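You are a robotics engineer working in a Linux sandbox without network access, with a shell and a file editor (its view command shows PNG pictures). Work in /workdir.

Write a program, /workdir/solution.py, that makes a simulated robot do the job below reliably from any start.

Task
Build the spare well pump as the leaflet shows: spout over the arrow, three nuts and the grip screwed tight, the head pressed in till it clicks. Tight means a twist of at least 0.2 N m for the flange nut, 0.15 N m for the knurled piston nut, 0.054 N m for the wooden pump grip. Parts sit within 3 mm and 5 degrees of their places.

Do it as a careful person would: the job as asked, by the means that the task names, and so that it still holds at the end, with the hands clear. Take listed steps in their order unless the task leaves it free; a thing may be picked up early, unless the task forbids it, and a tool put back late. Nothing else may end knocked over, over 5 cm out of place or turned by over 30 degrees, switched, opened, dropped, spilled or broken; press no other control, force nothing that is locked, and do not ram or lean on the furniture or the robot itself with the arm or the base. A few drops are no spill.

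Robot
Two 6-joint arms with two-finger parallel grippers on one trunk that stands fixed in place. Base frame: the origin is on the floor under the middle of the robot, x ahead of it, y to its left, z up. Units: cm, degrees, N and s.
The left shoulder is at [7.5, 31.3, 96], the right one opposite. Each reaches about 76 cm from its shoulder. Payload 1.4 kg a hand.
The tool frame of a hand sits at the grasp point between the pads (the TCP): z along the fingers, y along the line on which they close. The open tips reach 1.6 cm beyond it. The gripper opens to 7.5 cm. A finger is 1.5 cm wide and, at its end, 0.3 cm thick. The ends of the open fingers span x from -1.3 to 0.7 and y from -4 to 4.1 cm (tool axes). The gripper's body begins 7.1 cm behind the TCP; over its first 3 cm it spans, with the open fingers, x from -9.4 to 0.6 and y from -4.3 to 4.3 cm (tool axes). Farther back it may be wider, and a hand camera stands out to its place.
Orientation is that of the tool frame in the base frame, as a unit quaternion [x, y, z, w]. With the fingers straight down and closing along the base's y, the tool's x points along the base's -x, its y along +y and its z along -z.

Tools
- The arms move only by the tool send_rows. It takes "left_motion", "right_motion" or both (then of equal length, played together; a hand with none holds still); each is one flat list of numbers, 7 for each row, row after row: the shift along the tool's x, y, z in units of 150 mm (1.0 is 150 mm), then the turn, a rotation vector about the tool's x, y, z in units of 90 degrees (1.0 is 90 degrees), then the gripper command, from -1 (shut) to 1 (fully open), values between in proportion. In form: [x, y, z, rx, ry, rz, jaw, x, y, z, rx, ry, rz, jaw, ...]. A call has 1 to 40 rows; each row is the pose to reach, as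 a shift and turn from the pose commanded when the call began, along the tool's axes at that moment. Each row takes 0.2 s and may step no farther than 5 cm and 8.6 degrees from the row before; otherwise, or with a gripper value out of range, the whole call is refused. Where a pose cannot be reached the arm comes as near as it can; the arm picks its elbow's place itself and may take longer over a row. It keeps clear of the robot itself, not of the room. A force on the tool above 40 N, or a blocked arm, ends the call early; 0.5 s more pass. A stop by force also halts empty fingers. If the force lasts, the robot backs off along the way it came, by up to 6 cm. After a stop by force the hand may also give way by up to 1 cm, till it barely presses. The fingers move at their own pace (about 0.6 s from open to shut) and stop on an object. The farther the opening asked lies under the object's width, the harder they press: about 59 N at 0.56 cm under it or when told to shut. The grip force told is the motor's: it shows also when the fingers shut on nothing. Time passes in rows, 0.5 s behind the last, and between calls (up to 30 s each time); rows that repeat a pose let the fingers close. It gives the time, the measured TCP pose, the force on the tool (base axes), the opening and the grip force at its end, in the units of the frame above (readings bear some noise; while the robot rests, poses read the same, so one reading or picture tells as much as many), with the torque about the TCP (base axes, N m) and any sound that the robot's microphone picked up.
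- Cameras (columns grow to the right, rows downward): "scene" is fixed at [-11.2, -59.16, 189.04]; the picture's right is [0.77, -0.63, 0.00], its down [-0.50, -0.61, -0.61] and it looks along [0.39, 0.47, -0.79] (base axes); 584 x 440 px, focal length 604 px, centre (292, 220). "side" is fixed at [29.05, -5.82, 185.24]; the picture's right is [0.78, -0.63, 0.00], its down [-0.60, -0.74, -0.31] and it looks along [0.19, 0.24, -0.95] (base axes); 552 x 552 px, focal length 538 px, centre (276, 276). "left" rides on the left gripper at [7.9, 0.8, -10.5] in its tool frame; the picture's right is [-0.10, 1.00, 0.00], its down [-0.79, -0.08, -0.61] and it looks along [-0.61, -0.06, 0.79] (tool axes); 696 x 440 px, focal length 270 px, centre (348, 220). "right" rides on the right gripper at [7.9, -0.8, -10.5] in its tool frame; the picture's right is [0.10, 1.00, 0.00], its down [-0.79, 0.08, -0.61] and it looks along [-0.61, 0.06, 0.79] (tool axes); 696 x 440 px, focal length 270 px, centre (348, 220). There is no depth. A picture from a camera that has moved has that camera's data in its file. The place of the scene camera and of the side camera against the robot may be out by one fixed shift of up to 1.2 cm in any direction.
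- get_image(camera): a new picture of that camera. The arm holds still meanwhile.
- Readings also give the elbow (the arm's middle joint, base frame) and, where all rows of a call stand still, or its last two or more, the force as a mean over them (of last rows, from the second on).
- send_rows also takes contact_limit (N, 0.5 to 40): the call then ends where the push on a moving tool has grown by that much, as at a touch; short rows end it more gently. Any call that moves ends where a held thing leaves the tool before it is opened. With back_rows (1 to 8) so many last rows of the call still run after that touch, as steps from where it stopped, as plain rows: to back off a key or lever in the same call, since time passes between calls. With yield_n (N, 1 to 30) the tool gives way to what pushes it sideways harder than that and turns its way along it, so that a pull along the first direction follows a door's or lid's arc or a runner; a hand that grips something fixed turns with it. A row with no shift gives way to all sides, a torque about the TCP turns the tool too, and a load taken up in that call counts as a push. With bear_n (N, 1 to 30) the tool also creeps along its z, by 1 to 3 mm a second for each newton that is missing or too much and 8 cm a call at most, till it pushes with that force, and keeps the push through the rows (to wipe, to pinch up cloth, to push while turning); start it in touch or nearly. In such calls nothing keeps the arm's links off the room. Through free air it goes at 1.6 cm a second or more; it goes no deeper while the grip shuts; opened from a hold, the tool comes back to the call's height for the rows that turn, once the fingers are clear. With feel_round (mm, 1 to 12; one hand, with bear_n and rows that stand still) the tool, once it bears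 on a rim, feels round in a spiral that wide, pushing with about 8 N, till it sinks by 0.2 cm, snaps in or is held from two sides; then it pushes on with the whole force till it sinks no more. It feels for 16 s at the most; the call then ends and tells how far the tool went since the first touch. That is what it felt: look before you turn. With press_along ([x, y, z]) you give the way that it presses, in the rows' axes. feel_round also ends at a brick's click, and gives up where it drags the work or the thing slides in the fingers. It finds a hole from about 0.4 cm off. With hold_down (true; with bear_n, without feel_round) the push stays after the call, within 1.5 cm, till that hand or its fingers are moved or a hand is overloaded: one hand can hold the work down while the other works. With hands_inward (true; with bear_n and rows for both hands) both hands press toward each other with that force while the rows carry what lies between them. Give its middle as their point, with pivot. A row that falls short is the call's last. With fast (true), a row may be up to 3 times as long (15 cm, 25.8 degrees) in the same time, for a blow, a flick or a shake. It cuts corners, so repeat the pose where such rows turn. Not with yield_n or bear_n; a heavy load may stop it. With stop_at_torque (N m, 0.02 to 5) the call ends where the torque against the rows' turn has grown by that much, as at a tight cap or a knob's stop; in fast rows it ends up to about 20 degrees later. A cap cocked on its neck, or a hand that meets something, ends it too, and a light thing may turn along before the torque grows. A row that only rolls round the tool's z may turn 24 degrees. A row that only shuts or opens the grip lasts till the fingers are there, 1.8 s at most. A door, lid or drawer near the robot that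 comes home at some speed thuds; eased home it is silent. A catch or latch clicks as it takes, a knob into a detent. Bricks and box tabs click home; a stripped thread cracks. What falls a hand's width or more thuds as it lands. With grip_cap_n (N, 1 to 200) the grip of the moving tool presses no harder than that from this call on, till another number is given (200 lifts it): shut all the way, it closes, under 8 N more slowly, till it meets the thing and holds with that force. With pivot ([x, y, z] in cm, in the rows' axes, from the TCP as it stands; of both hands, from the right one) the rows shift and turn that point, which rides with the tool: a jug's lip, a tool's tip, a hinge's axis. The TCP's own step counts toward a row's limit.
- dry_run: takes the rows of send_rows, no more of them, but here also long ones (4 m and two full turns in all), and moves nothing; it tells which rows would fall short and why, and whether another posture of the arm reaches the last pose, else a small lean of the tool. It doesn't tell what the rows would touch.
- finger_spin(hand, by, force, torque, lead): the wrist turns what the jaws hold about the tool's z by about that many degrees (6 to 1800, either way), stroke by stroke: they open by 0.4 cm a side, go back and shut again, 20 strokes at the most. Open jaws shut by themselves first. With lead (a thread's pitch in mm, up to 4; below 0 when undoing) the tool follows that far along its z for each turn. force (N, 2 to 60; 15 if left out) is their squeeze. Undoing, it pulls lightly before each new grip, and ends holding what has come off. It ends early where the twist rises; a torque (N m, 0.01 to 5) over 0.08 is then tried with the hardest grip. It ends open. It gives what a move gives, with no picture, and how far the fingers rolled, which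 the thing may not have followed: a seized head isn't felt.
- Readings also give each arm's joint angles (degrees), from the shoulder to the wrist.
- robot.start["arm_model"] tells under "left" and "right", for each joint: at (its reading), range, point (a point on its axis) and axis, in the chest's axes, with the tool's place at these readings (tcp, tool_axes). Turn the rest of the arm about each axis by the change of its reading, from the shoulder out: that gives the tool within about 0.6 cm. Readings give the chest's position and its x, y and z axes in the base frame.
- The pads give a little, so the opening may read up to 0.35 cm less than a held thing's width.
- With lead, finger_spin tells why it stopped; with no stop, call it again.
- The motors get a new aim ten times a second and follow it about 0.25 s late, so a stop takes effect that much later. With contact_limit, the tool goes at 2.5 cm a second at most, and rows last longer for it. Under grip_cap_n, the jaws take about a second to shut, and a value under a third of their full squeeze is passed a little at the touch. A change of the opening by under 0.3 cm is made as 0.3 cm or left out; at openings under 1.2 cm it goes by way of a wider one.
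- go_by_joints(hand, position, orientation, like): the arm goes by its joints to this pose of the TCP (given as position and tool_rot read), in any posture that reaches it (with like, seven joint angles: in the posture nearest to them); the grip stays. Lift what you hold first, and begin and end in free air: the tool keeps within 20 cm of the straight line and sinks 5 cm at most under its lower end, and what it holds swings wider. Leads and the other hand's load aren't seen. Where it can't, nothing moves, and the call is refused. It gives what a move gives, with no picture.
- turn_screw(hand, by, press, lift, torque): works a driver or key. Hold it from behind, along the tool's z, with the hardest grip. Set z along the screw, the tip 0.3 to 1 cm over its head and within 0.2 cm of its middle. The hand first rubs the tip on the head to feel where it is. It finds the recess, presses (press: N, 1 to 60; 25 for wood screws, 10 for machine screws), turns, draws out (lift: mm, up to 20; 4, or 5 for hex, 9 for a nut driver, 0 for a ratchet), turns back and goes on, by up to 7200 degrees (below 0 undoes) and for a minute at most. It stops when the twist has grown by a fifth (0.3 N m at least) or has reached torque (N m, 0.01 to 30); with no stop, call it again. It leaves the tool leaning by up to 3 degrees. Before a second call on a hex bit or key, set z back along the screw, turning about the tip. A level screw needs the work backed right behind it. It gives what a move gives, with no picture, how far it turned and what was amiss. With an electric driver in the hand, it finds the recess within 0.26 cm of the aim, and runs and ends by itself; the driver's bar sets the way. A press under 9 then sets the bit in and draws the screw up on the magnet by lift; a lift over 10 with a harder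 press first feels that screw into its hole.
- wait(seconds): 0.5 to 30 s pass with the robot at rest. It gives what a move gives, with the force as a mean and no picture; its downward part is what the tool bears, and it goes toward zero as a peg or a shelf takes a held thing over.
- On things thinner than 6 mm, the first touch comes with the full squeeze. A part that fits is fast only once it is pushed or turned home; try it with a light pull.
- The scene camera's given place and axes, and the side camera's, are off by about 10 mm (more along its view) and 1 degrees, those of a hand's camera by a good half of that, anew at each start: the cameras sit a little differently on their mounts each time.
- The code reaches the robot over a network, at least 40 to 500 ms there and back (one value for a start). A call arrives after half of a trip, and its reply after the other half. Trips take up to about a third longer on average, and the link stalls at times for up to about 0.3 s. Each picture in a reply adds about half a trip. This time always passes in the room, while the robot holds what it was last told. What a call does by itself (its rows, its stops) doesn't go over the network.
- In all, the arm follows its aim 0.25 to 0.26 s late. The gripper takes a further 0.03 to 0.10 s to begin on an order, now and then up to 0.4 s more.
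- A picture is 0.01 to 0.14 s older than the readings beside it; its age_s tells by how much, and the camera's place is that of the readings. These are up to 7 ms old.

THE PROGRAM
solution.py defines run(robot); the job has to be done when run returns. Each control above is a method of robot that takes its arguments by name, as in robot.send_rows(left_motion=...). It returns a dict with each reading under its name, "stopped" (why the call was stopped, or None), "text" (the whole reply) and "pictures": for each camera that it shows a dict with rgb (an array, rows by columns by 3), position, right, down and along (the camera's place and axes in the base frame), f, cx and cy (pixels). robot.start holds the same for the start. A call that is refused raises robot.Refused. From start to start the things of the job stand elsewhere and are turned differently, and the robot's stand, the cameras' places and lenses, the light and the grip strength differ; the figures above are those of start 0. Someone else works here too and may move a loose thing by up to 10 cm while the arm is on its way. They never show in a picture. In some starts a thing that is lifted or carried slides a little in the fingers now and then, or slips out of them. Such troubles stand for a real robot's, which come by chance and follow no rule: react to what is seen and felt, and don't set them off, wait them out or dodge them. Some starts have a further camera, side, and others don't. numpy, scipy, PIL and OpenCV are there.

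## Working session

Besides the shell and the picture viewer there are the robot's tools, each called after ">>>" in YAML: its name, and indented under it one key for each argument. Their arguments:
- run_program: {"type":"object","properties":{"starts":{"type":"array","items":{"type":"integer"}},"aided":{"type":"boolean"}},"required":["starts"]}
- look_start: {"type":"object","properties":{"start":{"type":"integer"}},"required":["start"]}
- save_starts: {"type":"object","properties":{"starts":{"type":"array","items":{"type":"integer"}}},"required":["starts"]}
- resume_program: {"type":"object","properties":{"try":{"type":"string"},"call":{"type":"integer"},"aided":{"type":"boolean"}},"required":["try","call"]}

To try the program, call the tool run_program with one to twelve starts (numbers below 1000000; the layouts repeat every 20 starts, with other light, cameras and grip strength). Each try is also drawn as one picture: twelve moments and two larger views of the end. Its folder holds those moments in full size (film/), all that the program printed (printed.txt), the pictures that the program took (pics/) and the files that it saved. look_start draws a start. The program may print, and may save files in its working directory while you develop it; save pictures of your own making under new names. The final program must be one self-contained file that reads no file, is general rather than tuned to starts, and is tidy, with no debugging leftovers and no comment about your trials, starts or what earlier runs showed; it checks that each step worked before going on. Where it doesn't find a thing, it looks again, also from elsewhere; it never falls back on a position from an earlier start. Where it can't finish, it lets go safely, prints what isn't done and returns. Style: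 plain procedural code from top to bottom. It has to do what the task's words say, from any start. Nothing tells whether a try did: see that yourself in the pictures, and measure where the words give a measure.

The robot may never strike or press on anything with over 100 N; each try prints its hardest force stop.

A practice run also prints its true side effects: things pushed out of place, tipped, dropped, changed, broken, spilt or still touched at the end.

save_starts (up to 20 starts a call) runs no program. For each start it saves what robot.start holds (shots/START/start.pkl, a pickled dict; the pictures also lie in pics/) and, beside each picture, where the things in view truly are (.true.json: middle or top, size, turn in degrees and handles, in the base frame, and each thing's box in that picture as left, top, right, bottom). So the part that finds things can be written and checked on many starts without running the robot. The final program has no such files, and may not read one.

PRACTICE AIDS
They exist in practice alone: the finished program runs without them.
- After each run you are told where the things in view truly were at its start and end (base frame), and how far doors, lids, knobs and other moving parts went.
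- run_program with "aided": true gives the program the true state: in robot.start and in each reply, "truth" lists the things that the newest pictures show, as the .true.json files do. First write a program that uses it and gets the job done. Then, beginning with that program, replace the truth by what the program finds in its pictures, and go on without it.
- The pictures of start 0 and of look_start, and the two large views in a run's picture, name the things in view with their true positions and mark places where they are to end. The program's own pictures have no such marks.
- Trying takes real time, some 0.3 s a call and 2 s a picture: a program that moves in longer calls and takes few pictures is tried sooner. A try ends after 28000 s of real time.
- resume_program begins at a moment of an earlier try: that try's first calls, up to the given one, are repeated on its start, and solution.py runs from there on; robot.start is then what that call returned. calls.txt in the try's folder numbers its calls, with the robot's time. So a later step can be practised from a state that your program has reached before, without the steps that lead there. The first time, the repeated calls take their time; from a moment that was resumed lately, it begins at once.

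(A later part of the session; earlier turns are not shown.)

```bash
cd /workdir && cat src/a_geometry.py src/b_shapes.py src/c_arm.py
```

```text
"""Builds the spare well pump with two arms and their hand cameras.

Lengths are in cm and angles in degrees; poses are 4 x 4 matrices in the base frame.
One Kalman filter holds the errors of both arms and the poses of all parts, and every
picture corrects it by fitting the edges of the parts' shapes.
"""
from collections import Counter
from functools import partial
from itertools import product
from types import SimpleNamespace

import cv2
import numpy as np
from scipy.spatial.transform import Rotation

X, Y, Z = np.eye(3)
TABLE_TOP, BOARD_TOP = 72.0, 73.2
HANDS = ('left', 'right')
SIDE = {'left': 1.0, 'right': -1.0}
OTHER = {'left': 'right', 'right': 'left'}
world = SimpleNamespace()


class Trouble(Exception):
    """A step did not work."""


# ---------------------------------------------------------------- geometry

def unit(v):
    v = np.asarray(v, float)
    return v / np.maximum(norm(v)[..., None], 1e-12)


def norm(v):
    return np.linalg.norm(v, axis=-1)


def wrap(angle):
    return (angle + 180) % 360 - 180


def bearing(v):
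    return np.degrees(np.arctan2(v[..., 1], v[..., 0]))


def between(a, b):
    return np.degrees(np.arccos(np.clip(unit(a) @ unit(b), -1, 1)))


def shift(x=0.0, y=0.0, z=0.0):
    T = np.eye(4)
    T[:3, 3] = x, y, z
    return T


def turn(axis, degrees, about=(0.0, 0.0, 0.0)):
    T = np.eye(4)
    T[:3, :3] = cv2.Rodrigues(np.radians(degrees) * np.asarray(axis, float))[0]
    T[:3, 3] = about - T[:3, :3] @ about
    return T


def pose(step):
    """The pose for a shift and a rotation vector."""
    return shift(*step[:3]) @ turn(step[3:], 1.0)


def step_of(T):
    return np.r_[T[:3, 3], Rotation.from_matrix(T[:3, :3]).as_rotvec(degrees=True)]


def inverse(T):
    return np.linalg.inv(T)


def apply(T, points):
    return np.asarray(points, float) @ T[:3, :3].T + T[:3, 3]


def glide(start, end, step=3.0, angle=7.0):
    """Evenly spaced poses on the straight way from start to end."""
    whole = step_of(inverse(start) @ end)
    count = int(np.ceil(max(norm(whole[:3]) / step, norm(whole[3:]) / angle, 1)))
    return [start @ pose(whole * i / count) for i in range(1, count + 1)]


def twists(T):
    """Maps a small step in the frame T to a twist about the base frame's origin."""
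    A = np.zeros((6, 6))
    A[:3, :3] = T[:3, :3]
    A[3:, 3:] = np.radians(T[:3, :3])
    A[:3, 3:] = np.cross(T[:3, 3], A[3:, 3:].T).T
    return A


def circle(radius, z, x=0.0, y=0.0, corners=36):
    a = np.arange(corners) * 2 * np.pi / corners
    return np.c_[x + radius * np.cos(a), y + radius * np.sin(a), np.full(corners, float(z))]


def level(points, z):
    return np.c_[np.array(points, float), np.full(len(points), float(z))]


def rectangle(x0, x1, y0, y1):
    return [(x1, y0), (x1, y1), (x0, y1), (x0, y0)]


def loft(low, high, colour, frame=np.eye(4), rims=(True, True)):
    """A convex solid between two outlines, with the edges that a camera can see on it."""
    low, high = apply(frame, low), apply(frame, high)
    after = np.roll(np.arange(len(low)), -1)
    sides = unit(np.cross(low[after] + high[after] - low - high, high + high[after] - low - low[after]))
    up = np.tile(frame[:3, 2], (len(low), 1))
    corners = np.vstack([low, high])
    normals = np.vstack([sides, -up[:1], up[:1]])
    edges = [(low[after], high[after], sides, sides[after], (sides * sides[after]).sum(1) < 0.9)]
    edges += [(rim, rim[after], sides, face, np.ones(len(rim), bool))
              for rim, face, seen in ((low, -up, rims[0]), (high, up, rims[1])) if seen]
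    return SimpleNamespace(normals=normals, offsets=(normals @ corners.T).max(1), corners=corners, colour=colour,
                           middle=corners.mean(0), radius=norm(corners - corners.mean(0)).max(),
                           edges=[np.concatenate(column) for column in zip(*edges)])


def tube(radius, z0, z1, colour, x=0.0, y=0.0, **more):
    return loft(circle(radius, z0, x, y), circle(radius, z1, x, y), colour, **more)


def slab(outline, z0, z1, colour, **more):
    return loft(level(outline, z0), level(outline, z1), colour, **more)


def mark(outline, facing=1.0):
    """The rim of a hole or of a painted sign on a level face."""
    face = np.tile(Z * facing, (len(outline), 1))
    return SimpleNamespace(normals=None, colour=-1,
                           edges=[outline, np.roll(outline, -1, 0), face, face, np.ones(len(outline), bool)])


def shape(pieces, spacing):
    """Joins solids and marks, and sets points along all their edges."""
    columns = []
    for piece in pieces:
        a, b, face1, face2, sharp = piece.edges
        count = np.ceil(norm(b - a) / spacing - 0.013).astype(int).clip(1)
        i = np.repeat(np.arange(len(a)), count)
        t = (np.arange(len(i)) - np.repeat(np.cumsum(count) - count, count) + 0.5) / count[i]
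        columns.append((a[i] + (b - a)[i] * t[:, None], (b - a)[i] / count[i, None], face1[i], face2[i], sharp[i],
                        np.full(len(i), piece.colour)))
    at, along, face1, face2, sharp, colour = map(np.concatenate, zip(*columns))
    return SimpleNamespace(at=at, along=along, face1=face1, face2=face2, sharp=sharp, colour=colour,
                           solids=[piece for piece in pieces if piece.normals is not None])


def hidden(eye, points, bodies, colours=None):
    """Tells for each point whether one of the (shape, pose) bodies, or one of its colour, is between it and the eye."""
    result = np.zeros(len(points), bool)
    for body, T in bodies:
        back = inverse(T)
        start = apply(back, eye)
        ways = apply(back, points) - start
        rays = unit(ways)
        for solid in body.solids:
            middle = solid.middle - start
            asked = ~result if colours is None else ~result & (colours == solid.colour)
            near = np.nonzero(asked & (middle @ middle - (rays @ middle) ** 2 < solid.radius ** 2))[0]
            if len(near):
                slope = ways[near] @ solid.normals.T
                t = (solid.offsets - 0.03 - solid.normals @ start) / np.where(np.abs(slope) < 1e-9, 1e-9, slope)
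                result[near] = np.where(slope < 0, t, 0).max(1) < np.where(slope >= 0, t, 1).min(1).clip(max=1)
    return result


def distance(points, bodies, limit=3.0):
    """How far each point is from the nearest body, up to a limit; below zero inside of one."""
    result = np.full(len(points), limit)
    for body, T in bodies:
        for solid in body.solids:
            away = points - apply(T, solid.middle)
            near = np.nonzero(np.einsum('ij,ij->i', away, away) < (solid.radius + limit) ** 2)[0]
            if len(near):
                local = (points[near] - T[:3, 3]) @ T[:3, :3]
                result[near] = np.minimum(result[near], (local @ solid.normals.T - solid.offsets).max(1))
    return result

# ---------------------------------------------------------------- the shapes of the parts and of the hand

WOOD, DARK, BLUE, BRASS, LEATHER, HANDLE, TABLE, STEEL = range(8)
STUD_Y, STUD_TOP, FLANGE_TOP, BARREL_HEIGHT, ROD_TOP = 6.6, 6.4, 3.5, 12.45, 16.5
ALONG_X, ALONG_Y = turn(Y, 90), turn(X, -90)
OPEN = 7.5


def flange_outline():
    a = np.linspace(-1.32, 1.32, 11)
    end = np.c_[-1.28 * np.sin(a), STUD_Y + 1.28 * np.cos(a)]
    return np.vstack([(3.08, 0), end, (-3.08, 0), -end])


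def gasket_shape(squash):
    """The rubber gasket, narrowed to some share of its width as it is between the fingers."""
    scale = (squash, 1, 1)
    holes = [circle(1.9, 0.3)] + [circle(0.54, 0.3, y=y, corners=16) for y in (STUD_Y, -STUD_Y)]
    return shape([slab(flange_outline() * scale[:2], 0, 0.3, DARK)] + [mark(hole * scale) for hole in holes], 0.3)


SHAPES = {
    'board': shape([slab(rectangle(-15.9, 15.9, -41.9, 41.9), -1.2, 0, WOOD, rims=(False, True))], 1.0),
    'foot': shape([slab(rectangle(-6.12, 6.12, -9.95, 9.95), 0, 1.42, DARK),
                   slab(flange_outline(), 1.42, FLANGE_TOP, DARK),
                   tube(0.36, FLANGE_TOP, STUD_TOP - 0.05, STEEL, y=STUD_Y),
                   tube(0.36, FLANGE_TOP, STUD_TOP - 0.05, STEEL, y=-STUD_Y),
                   tube(0.92, -7.5, -2.5, DARK, x=-2.5, frame=ALONG_X, rims=(True, False)),
                   mark(circle(1.05, FLANGE_TOP)), mark(level([(3.43, 1.28), (3.43, -1.28), (5.5, 0)], 1.42))], 0.3),
    'gasket': gasket_shape(1.0),
    'barrel': shape([slab(flange_outline(), 0, 0.74, BLUE), tube(2.78, 0.74, BARREL_HEIGHT, BLUE),
                     tube(0.92, 2.3, 6.2, BLUE, x=-9.55, frame=ALONG_X, rims=(False, False)),
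                     tube(0.92, 7.18, 9.4, BLUE, x=7.13, rims=(True, False)),
                     mark(circle(2.22, BARREL_HEIGHT)), mark(circle(0.51, 0.74, y=STUD_Y, corners=16)),
                     mark(circle(0.51, 0.74, y=-STUD_Y, corners=16))], 0.3),
    'poppet': shape([tube(0.87, 0, 1.54, BRASS, rims=(True, False)), tube(1.52, 1.54, 1.94, BRASS),
                     tube(0.63, 1.94, 3.23, BRASS)], 0.2),
    'nut': shape([tube(0.79, 0, 0.5, DARK, rims=(True, False)), tube(1.31, 0.5, 1.57, DARK),
                  mark(circle(0.4, 1.57, corners=16))], 0.2),
    'piston': shape([tube(2.03, 0, 1.39, BRASS), tube(0.39, 1.39, ROD_TOP - 0.05, STEEL)], 0.3),
    'seal': shape([tube(2.12, 0, 1.35, LEATHER)], 0.2),
    'knurl': shape([tube(1.19, 0, 2.58, BRASS), mark(circle(0.39, 2.58, corners=16)),
                    mark(circle(0.39, 0, corners=16), -1)], 0.2),
    'head': shape([tube(2.1, 0, 0.78, BLUE, rims=(True, False)), tube(2.88, 0.78, 1.5, BLUE),
                   tube(1.03, 1.5, 2.73, BRASS), mark(circle(0.43, 2.73, corners=16))], 0.2),
    'grip': shape([tube(0.86, 0, 1.8, STEEL, rims=(True, False)),
                   tube(1.08, -4.43, 4.43, HANDLE, y=-2.77, frame=ALONG_Y)], 0.2),
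}
SHAPES['nut1'] = SHAPES['nut2'] = SHAPES['nut']
DISC = shape([tube(2.03, 0, 1.39, BRASS)], 5.0)
FAR_STUD = {key: shape([tube(1.3, 0, STUD_TOP, STEEL, y=y)], 5.0) for key, y in (('stud1', STUD_Y), ('stud2', -STUD_Y))}
LARGE_PARTS = ('foot', 'barrel', 'gasket', 'head', 'grip')
SMALL_PARTS = ('piston', 'poppet', 'knurl', 'seal', 'nut1', 'nut2')
PARTS = ('foot', 'gasket', 'barrel', 'poppet', 'nut1', 'nut2', 'piston', 'seal', 'knurl', 'head', 'grip')

# Cuts through a finger: z, x of its back and of its front, y of its inner and of its outer face.
FINGER_CUTS = ((-6.1, -7.5, 0.92, 0.15, 2.3), (-4.66, -5.57, 0.91, 0.15, 2.0), (-2.98, -3.92, 0.92, 0.06, 1.29),
               (-1.32, -2.76, 0.89, 0.02, 0.61), (1.24, -0.56, 0.87, -0.04, 0.16), (1.6, -0.26, 0.69, 0.0, 0.16))


def finger_shape(side, cuts):
    outlines = [level(rectangle(back, front, *sorted((side * inner, side * outer))), z)
                for z, back, front, inner, outer in cuts]
    return shape([loft(low, high, DARK, rims=(False, high is outlines[-1]))
                  for low, high in zip(outlines, outlines[1:])], 0.25)


FINGERS = {side: finger_shape(side, FINGER_CUTS) for side in (1, -1)}
CARRIAGE = shape([slab(rectangle(-9.4, 0.9, -3.6, 3.6), -10, -5.9, DARK)], 5.0)


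def hand_bodies(T, gap):
    """The two fingers and their carriages."""
    return [(body, T @ shift(y=side * (gap / 2 + out))) for side in (1, -1)
            for body, out in ((FINGERS[side], 0), (CARRIAGE, -0.6))]


# ---------------------------------------------------------------- the arm

LINKS = (((0, 0, 0), 2, 0), ((2, 0, 0), 1, 0), ((0, 0, 26.4), 1, -90), ((24.5, 0, 6), 1, -90),
         ((0, 0, -7.4), 0, 0), ((0, 0, 0), 2, 0))
WRIST = np.array([-4.4, 0, -16.63])
WRIST_TO_TOOL = shift(*WRIST) @ turn(Y, 180)
MASSES = (0.0, 1.4, 1.0, 0.45, 0.4, 0.8)
LENS = {hand: shift(7.9, 0.8 * s, -10.5) @ turn(Z, 90 + 5.61 * s) @ turn(X, -37.75) for hand, s in SIDE.items()}


def shoulder(hand):
    return np.array([6.0, 30 * SIDE[hand], 96.0])


def chain(hand, angles):
    """The tool's pose, each joint's twist per degree, and the torque that gravity puts on each joint."""
    T, points, axes = shift(*shoulder(hand)), [], []
    for (offset, axis, zero), angle in zip(LINKS, angles):
        T = T @ shift(*offset) @ turn(np.eye(3)[axis], angle + zero)
        points.append(T[:3, 3])
        axes.append(T[:3, axis])
    T, points, axes = T @ WRIST_TO_TOOL, np.array(points), np.array(axes)
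    centres = np.vstack([(points[:5] + points[1:]) / 2, apply(T, (-4, 0, -9))])
    moments = np.cross(centres[None] - points[:, None], -0.0981 * Z) * np.triu(np.ones((6, 1)) * MASSES)[..., None]
    return T, np.radians(np.c_[np.cross(points, axes), axes].T), (moments.sum(1) * axes).sum(1)


def joints(hand, T):
    """Joint angles for one tool pose or many, and by how many degrees they stay inside their ranges."""
    R = T[..., :3, :3]
    wrist = T[..., :3, 3] + R @ WRIST - shoulder(hand)
    base = np.arctan2(wrist[..., 1], wrist[..., 0])
    c, s = np.cos(base)[..., None], np.sin(base)[..., None]
    out, across, up = c * R[..., 0, :] + s * R[..., 1, :], c * R[..., 1, :] - s * R[..., 0, :], R[..., 2, :]
    tilt = np.arctan2(out[..., 2], up[..., 2]) % (2 * np.pi)
    swing = np.arcsin(across[..., 2].clip(-1, 1))
    c, s = -np.cos(tilt), -np.sin(tilt)
    roll = np.arctan2(-np.cos(swing) * across[..., 0] - np.sin(swing) * (s * out[..., 0] + c * up[..., 0]),
                      s * up[..., 0] - c * out[..., 0])
    r = np.hypot(wrist[..., 0], wrist[..., 1]) - 2 - 7.4 * np.sin(tilt)
    h = wrist[..., 2] - 7.4 * np.cos(tilt)
    span = np.hypot(r, h)
    bend = np.arccos(((span ** 2 - 26.4 ** 2 - 25.224 ** 2) / (2 * 26.4 * 25.224)).clip(-1, 1))
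    lift = np.arctan2(r, h) - np.arctan2(25.224 * np.sin(bend), 26.4 + 25.224 * np.cos(bend))
    elbow = bend + np.radians(13.76)
    q = np.degrees(np.stack([base, lift, elbow, tilt - lift - elbow, swing, roll], -1))
    room = np.min(np.array([110, 88, 160, 88, 88, 118]) - np.abs(q), -1)
    return q, np.minimum(room, 5 * (51.3 - span))


def forearm(hand, T):
    """For many tool poses, points along the forearm and the wrist."""
    base, lift, elbow, wrist = np.radians(joints(hand, T)[0].T[:4])
    out = np.c_[np.cos(base), np.sin(base), 0 * base]
    bend = shoulder(hand) + out * (2 + 26.4 * np.sin(lift))[:, None] + Z * 26.4 * np.cos(lift)[:, None]
    centre = T[:, :3, 3] + T[:, :3, :3] @ WRIST
    tilt = (lift + elbow + wrist)[:, None]
    joint = centre - 7.4 * (out * np.sin(tilt) + Z * np.cos(tilt))
    return np.stack([joint + share * (bend - joint) for share in (0, 0.25, 0.5, 0.75, 1)], 1)


def aim(point, heading, pitch):
    """A tool pose with level jaws; its fingers lean from straight down by pitch, toward heading."""
    return shift(*point) @ turn(Z, heading) @ turn(Y, 180 - pitch)
```

```bash
cd /workdir && cat src/d_estimate.py src/e_vision.py
```

```text
# ---------------------------------------------------------------- the filter

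FRAMES = ('left lens', 'right lens', 'board') + PARTS
# An arm's unknowns: joint offsets, play that changes as it moves, bending per N m, and the shift of its base.
ARM_GUESS = np.r_[np.zeros(12), 0, 0.04, 0.08, 0.25, 0.3, 0, np.zeros(3)]
PLAY = np.array([0.04, 0.04, 0.06, 0.12, 0.12, 0.2])
ARM_DOUBT = np.r_[0.5, 0.5, 0.5, 3, 3, 3, PLAY, 0.001, 0.03, 0.04, 0.15, 0.15, 0.15, 1, 1, 1]
SLOTS = {hand: slice(21 * i, 21 * i + 21) for i, hand in enumerate(HANDS)}
SLOTS.update({name: slice(42 + 6 * i, 48 + 6 * i) for i, name in enumerate(FRAMES)})
UNKNOWNS = 42 + 6 * len(FRAMES)


def start_filter(start):
    world.doubt = np.diag(np.r_[ARM_DOUBT, ARM_DOUBT, np.ones(UNKNOWNS - 42)] ** 2)
    world.errors = {hand: ARM_GUESS.copy() for hand in HANDS}
    world.frames, world.read, world.gap, world.wood, world.covered = {}, {}, {}, {}, set()
    for hand in HANDS:
        world.read[hand], world.gap[hand] = read_pose(start, hand), start[hand + '_finger_gap']
        set_frame(hand + ' lens', hand, LENS[hand], (0.45, 0.45, 0.9, 0.5, 0.5, 0.5))


def read_pose(reply, hand):
    T = shift(*reply[hand + '_position'])
    T[:3, :3] = Rotation.from_quat(reply[hand + '_tool_rot']).as_matrix()
    return T


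def note_pose(hand, read):
    """Takes in a hand's new reading; the farther it went, the less is known of the play in its joints."""
    moved = step_of(inverse(world.read[hand]) @ read)
    keep = np.exp(-(norm(moved[:3]) + norm(moved[3:]) / 3) / 25)
    play = np.arange(6, 12) + SLOTS[hand].start
    world.errors[hand][6:12] *= keep
    world.doubt[play] *= keep
    world.doubt[:, play] *= keep
    world.doubt[play, play] += (1 - keep ** 2) * PLAY ** 2
    world.read[hand] = read


def true_tool(hand, read, errors):
    q = joints(hand, read)[0]
    ideal, _, torque = chain(hand, q)
    T, axes, _ = chain(hand, q + errors[:6] + errors[6:12] + errors[12:18] * torque)
    return shift(*errors[18:]) @ T @ inverse(ideal) @ read, np.c_[axes, axes, axes * torque, np.eye(6, 3)]


def reading_for(hand, T):
    """The pose that the arm has to read so that its tool truly is at T."""
    errors = world.errors[hand]
    T = shift(*-errors[18:]) @ T
    q = joints(hand, T)[0]
    ideal, _, torque = chain(hand, q)
    return chain(hand, q - errors[:6] - errors[6:12] - errors[12:18] * torque)[0] @ inverse(ideal) @ T


def locate(name, change=np.zeros(UNKNOWNS), known=None):
    """A frame's pose after a change of the unknowns, and its twist per unit of each unknown."""
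    known = {} if known is None else known
    if name not in known:
        if name is None:
            T, J = np.eye(4), np.zeros((6, UNKNOWNS))
        elif name in HANDS:
            J = np.zeros((6, UNKNOWNS))
            T, J[:, SLOTS[name]] = true_tool(name, world.read[name], world.errors[name] + change[SLOTS[name]])
        else:
            T, J = locate(world.frames[name].parent, change, known)
            T, J = T @ world.frames[name].T @ pose(change[SLOTS[name]]), J.copy()
            J[:, SLOTS[name]] = twists(T)
        known[name] = T, J
    return known[name]


def where(name):
    return locate(name)[0]


def set_frame(name, parent, T, doubt):
    world.frames[name] = SimpleNamespace(parent=parent, T=T)
    world.doubt[SLOTS[name]] = 0
    world.doubt[:, SLOTS[name]] = 0
    loosen(name, doubt)


def loosen(name, doubt, axes=None):
    """Allows that a thing has moved a little along and about its own axes, or the given ones."""
    spread = np.diag(doubt) if axes is None else np.linalg.solve(twists(where(name)), twists(axes)) * doubt
    world.doubt[SLOTS[name], SLOTS[name]] += spread @ spread.T


def attach(name, parent):
    """Lets a thing ride with another parent from now on."""
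    (T, J), (P, K) = locate(name), locate(parent)
    F = np.eye(UNKNOWNS)
    F[SLOTS[name]] = np.linalg.solve(twists(T), J - K)
    world.doubt = F @ world.doubt @ F.T
    world.frames[name] = SimpleNamespace(parent=parent, T=inverse(P) @ T)


def commit(change, information):
    world.doubt = np.linalg.solve(np.eye(UNKNOWNS) + world.doubt @ information, world.doubt)
    world.doubt = (world.doubt + world.doubt.T) / 2
    for hand in HANDS:
        world.errors[hand] += change[SLOTS[hand]]
    for name, frame in world.frames.items():
        frame.T = frame.T @ pose(change[SLOTS[name]])


def learn(rows, misses, doubts):
    """Takes in measurements other than pictures: rows of a Jacobian, each with its miss and its doubt."""
    rows = np.array(rows) / np.array(doubts)[:, None]
    information = rows.T @ rows
    pull = rows.T @ (np.array(misses) / doubts)
    commit(np.linalg.solve(np.eye(UNKNOWNS) + world.doubt @ information, world.doubt @ pull), information)


def point_rows(name, point, other):
    """How a point that rides with one frame moves against another frame, per unit of each unknown."""
    return np.c_[np.eye(3), np.cross(point, np.eye(3)).T * -1] @ (locate(name)[1] - locate(other)[1])


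# ---------------------------------------------------------------- fitting shapes to pictures

def new_view(hand, picture):
    rgb = cv2.GaussianBlur(np.asarray(picture['rgb'], np.float32) / 255, (0, 0), 0.6)
    return SimpleNamespace(hand=hand, rgb=rgb, tone=np.sqrt(rgb), f=picture['f'], T=where(hand + ' lens'),
                           centre=np.array([picture['cx'], picture['cy']]) - 0.5, colours=None,
                           read=dict(world.read), gap=dict(world.gap), hands=both_hands({}), tool=where(hand))


def project(view, points):
    seen = (np.asarray(points, float) - view.T[:3, 3]) @ view.T[:3, :3]
    return seen[..., :2] / np.maximum(seen[..., 2:], 0.5) * view.f + view.centre, seen[..., 2]


def in_picture(view, points):
    pixels, depth = project(view, points)
    return (depth > 2) & (pixels > 3).all(-1) & (pixels < 2 * view.centre - 3).all(-1)


def sample(image, pixels):
    columns = np.rint(pixels[..., 0]).astype(int).clip(0, image.shape[1] - 1)
    return np.rint(pixels[..., 1]).astype(int).clip(0, image.shape[0] - 1), columns


def trace(view, body, T, index):
    """Edge points of a shape in the picture, with their outward normals."""
    points = apply(T, body.at[index])
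    pixels, depth = project(view, points)
    along = project(view, points + body.along[index] @ T[:3, :3].T)[0] - pixels
    normals = unit(np.c_[-along[:, 1], along[:, 0]])
    outward = project(view, points + 0.01 * (body.face1 + body.face2)[index] @ T[:3, :3].T)[0] - pixels
    normals *= np.where((normals * outward).sum(1) < 0, -1, 1)[:, None]
    slope = np.c_[normals, -(normals * (pixels - view.centre)).sum(1) / view.f] @ view.T[:3, :3].T
    slope *= (view.f / depth)[:, None]
    return SimpleNamespace(points=points, pixels=pixels, depth=depth, normals=normals, length=norm(along),
                           rows=np.c_[slope, np.cross(points, slope)], colour=body.colour[index])


def facing_edges(view, body, T):
    """The edge points that face the camera, and which of them lie on a solid's outline."""
    toward = apply(inverse(T), view.T[:3, 3]) - body.at
    first, second = (toward * body.face1).sum(1) > 0, (toward * body.face2).sum(1) > 0
    index = np.nonzero((first != second) | (first & body.sharp))[0]
    index = index[in_picture(view, apply(T, body.at[index]))]
    return index, (first != second)[index]


def visible_edges(view, targets, bodies):
    """For each (shape, pose) target, those of its edge points that nothing hides or crowds."""
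    found = [facing_edges(view, body, T) for body, T in targets]
    edges = [trace(view, body, T, index) for (body, T), (index, _) in zip(targets, found)]
    points = np.vstack([e.points for e in edges])
    aside = np.vstack([unit(e.rows[:, :3]) * (1.5 * e.depth / view.f)[:, None] for e in edges])
    eye = view.T[:3, 3]
    blocked = hidden(eye, points, bodies)
    for side in (1, -1):
        free = np.nonzero(~blocked)[0]
        blocked[free] = hidden(eye, points[free] + side * aside[free] + 0.8 * unit(eye - points[free]), bodies)
    blocked = np.split(blocked, np.cumsum([len(index) for index, _ in found])[:-1])
    return [(index[~b], outline[~b]) for (index, outline), b in zip(found, blocked)]


def find_edges(view, edge, outline, spread):
    """How far outward the likeliest edge lies from each point, in pixels, and how clear it is."""
    reach = int(2.2 * spread + 5)
    steps = np.arange(-reach, reach + 1.0)
    line = edge.pixels[:, None] + steps[:, None] * edge.normals[:, None]
    aside = 1.2 * edge.normals[:, None, ::-1] * (-1, 1)
    tones = sum(cv2.remap(view.tone, (line + k * aside).astype(np.float32), None, cv2.INTER_LINEAR,
                          borderMode=cv2.BORDER_REPLICATE) for k in (-1, 0, 1)) / 3
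    rise = norm(tones[:, 2:] - tones[:, :-2])
    before, here, after = rise[:, 1:-3], rise[:, 2:-2], rise[:, 3:-1]
    clear = (here / 0.08).clip(0, 1) ** 2 * ((here >= after) & (here > before))
    if view.colours is not None:
        rows, columns = sample(view.tone, line)
        own = view.colours[rows, columns, edge.colour[:, None]]
        beyond = np.where(edge.colour[:, None] == WOOD, view.colours[rows, columns, TABLE], 1 - own)
        fits = np.maximum(own[:, :-6], own[:, 1:-5]) * np.maximum(beyond[:, 6:], beyond[:, 5:-1])
        floor = 0.3 if spread < 2.5 else 0.03
        clear = clear * np.where((outline & (edge.colour != STEEL))[:, None], floor + (1 - floor) * fits, floor)
    best = (np.sqrt(here * clear) * np.exp(-0.5 * (steps[3:-3] / (1.5 * spread)) ** 2)).argmax(1)
    i = np.arange(len(best))
    a, b, c = before[i, best], here[i, best], after[i, best]
    return steps[3:-3][best] + (0.5 * (a - c) / np.minimum(a - 2 * b + c, -1e-6)).clip(-0.5, 0.5), clear[i, best]


def scene_bodies(known, change=np.zeros(UNKNOWNS)):
    bodies = [(SHAPES[name], locate(name, change, known)[0]) for name in world.frames if name in SHAPES]
    return bodies + both_hands(known, change)


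def both_hands(known, change=np.zeros(UNKNOWNS)):
    return [body for hand in HANDS for body in hand_bodies(locate(hand, change, known)[0], world.gap[hand])]


def fit(view, names):
    """Fits the named things and the camera's own fingers to a picture, without changing the filter yet."""
    targets = [(name, SHAPES[name], np.eye(4)) for name in names]
    targets += [(view.hand, FINGERS[side], shift(y=side * world.gap[view.hand] / 2)) for side in (1, -1)]
    change, spreads, traces = np.zeros(UNKNOWNS), {}, {}
    for attempt in range(30):
        known = {}
        view.T, lens_rows = locate(view.hand + ' lens', change, known)
        placed = [(body, locate(name, change, known)[0] @ offset) for name, body, offset in targets]
        if attempt % 3 == 0:
            bodies = scene_bodies(known, change)
            visible = visible_edges(view, placed, bodies)
        information, pull = np.zeros((UNKNOWNS, UNKNOWNS)), np.zeros(UNKNOWNS)
        for i, ((name, _, _), (body, T), (index, outline)) in enumerate(zip(targets, placed, visible)):
            if name in HANDS:
                index = index[outline & (body.at[index, 2] > -4.6)]
                outline = np.ones(len(index), bool)
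            if len(index) < 8:
                continue
            edge, J = trace(view, body, T, index), known[name][1] - lens_rows
            if i not in spreads:
                spreads[i] = min(40, 1.5 * np.sqrt(np.mean((edge.rows @ J @ world.doubt @ J.T * edge.rows).sum(1))) + 1.5)
            misses, clear = find_edges(view, edge, outline, spreads[i])
            share = np.minimum(edge.length / 6, 1)
            weights = clear * share * min(1, 40 / share.sum()) / (1 + (misses / (0.8 * spreads[i])) ** 2) ** 2
            weights /= 0.3 ** 2 + (0.015 * view.f / edge.depth) ** 2 + (0.15 * (spreads[i] - 1)) ** 2
            rows = edge.rows * weights[:, None]
            information += J.T @ (rows.T @ edge.rows) @ J
            pull += J.T @ (rows.T @ misses)
            traces[name] = edge, outline, misses, clear
        change = np.linalg.solve(np.eye(UNKNOWNS) + world.doubt @ information, world.doubt @ (pull + information @ change))
        if attempt >= 4 and attempt % 3 == 1 and max(spreads.values(), default=1) <= 1:
            break
        spreads = {i: max(1, 0.72 * spread) for i, spread in spreads.items()}
    return change, information, {name: judge(view, bodies, *traces[name]) for name in traces}


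def judge(view, bodies, edge, outline, misses, clear):
    """How many pixels of a thing's edges should show, the share of them that is met, and of the right colour."""
    met = (np.abs(misses) < 1 + 0.04 * view.f / edge.depth) & (clear > 0.1)
    eye, beside = view.T[:3, 3], edge.points + unit(edge.rows[:, :3]) * (2 * edge.depth / view.f)[:, None]
    own = np.ones(len(met))
    if view.colours is not None:
        own = view.colours[sample(view.tone, edge.pixels - 2 * edge.normals) + (edge.colour,)]
    faint = ~met & (own > 0.3) & (~outline | hidden(eye, eye + 4 * (beside - eye), bodies, edge.colour))
    lengths, painted = edge.length * (1 - 0.85 * faint), outline & (edge.colour != STEEL)
    tint = np.average(own[painted], weights=edge.length[painted]) if painted.any() else 1.0
    return SimpleNamespace(size=lengths.sum(), met=np.average(met, weights=lengths), tint=tint)


def poor(verdict):
    return verdict.size > 20 and verdict.met + min(verdict.tint, 0.45) < 0.95


def agreement(report):
    """The share of the things' edges that is met."""
    verdicts = [verdict for name, verdict in report.items() if name not in HANDS]
    return (20 + sum(v.met * min(v.size, 300) for v in verdicts)) / (20 + sum(min(v.size, 300) for v in verdicts))


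def find_in_fingers(view, grasp, verdict):
    """Tries other ways in which a held part may have slid or swung between the pads, and keeps a clearly better one."""
    frame, doubt, down = world.frames[grasp.part], world.doubt.copy(), -where(view.hand)[2, :3] * (1, 0, 1)
    start, best = frame.T, (1.15 * verdict.size * (verdict.met - 0.3), frame.T, doubt)
    slacken(view.hand, 1.5)
    for slide, swing in product((0, 0.5, 1.1, -0.4), (0, -14, 14, -28, 28)):
        frame.T = shift(*slide * down) @ turn(Y, swing, grasp.pads) @ start
        change, _, report = fit(view, [grasp.part])
        verdict = report.get(grasp.part)
        if verdict and verdict.met > 0.8 and verdict.size * (verdict.met - 0.3) > best[0]:
            best = verdict.size * (verdict.met - 0.3), frame.T @ pose(change[SLOTS[grasp.part]]), world.doubt
    frame.T, world.doubt = best[1:]


def digest(view):
    """Corrects the filter by a picture, leaving out what isn't where it should be; tells how each thing fits."""
    names = [name for name in world.frames if name in SHAPES and name not in world.covered]
    change, information, report = fit(view, names)
    grasp = world.grasp.get(view.hand)
    if grasp and grasp.part in report and report[grasp.part].met < 0.8:
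        find_in_fingers(view, grasp, report[grasp.part])
        change, information, report = fit(view, names)
    if agreement(report) < 0.8:
        doubt = world.doubt.copy()
        play = np.arange(6, 12) + SLOTS[view.hand].start
        world.doubt[play, play] += (5 * PLAY) ** 2
        wider = fit(view, names)
        if agreement(wider[2]) > agreement(report) + 0.08:
            change, information, report = wider
        else:
            world.doubt = doubt
    misfits = {name: report[name] for name in names if name in report and poor(report[name])}
    if misfits:
        change, information, report = fit(view, [name for name in names if name not in misfits])
    commit(change, information)
    view.T, view.hands = where(view.hand + ' lens'), both_hands({})
    return {**report, **misfits}


def digest_again(views):
    """Goes through earlier pictures once more, for things that have been found in them since."""
    now, reports = (dict(world.read), world.gap), []
    for view in views:
        for hand in HANDS:
            note_pose(hand, view.read[hand])
        world.gap = view.gap
        reports.append(digest(view))
    for hand in HANDS:
        note_pose(hand, now[0][hand])
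    world.gap = now[1]
    return reports
```

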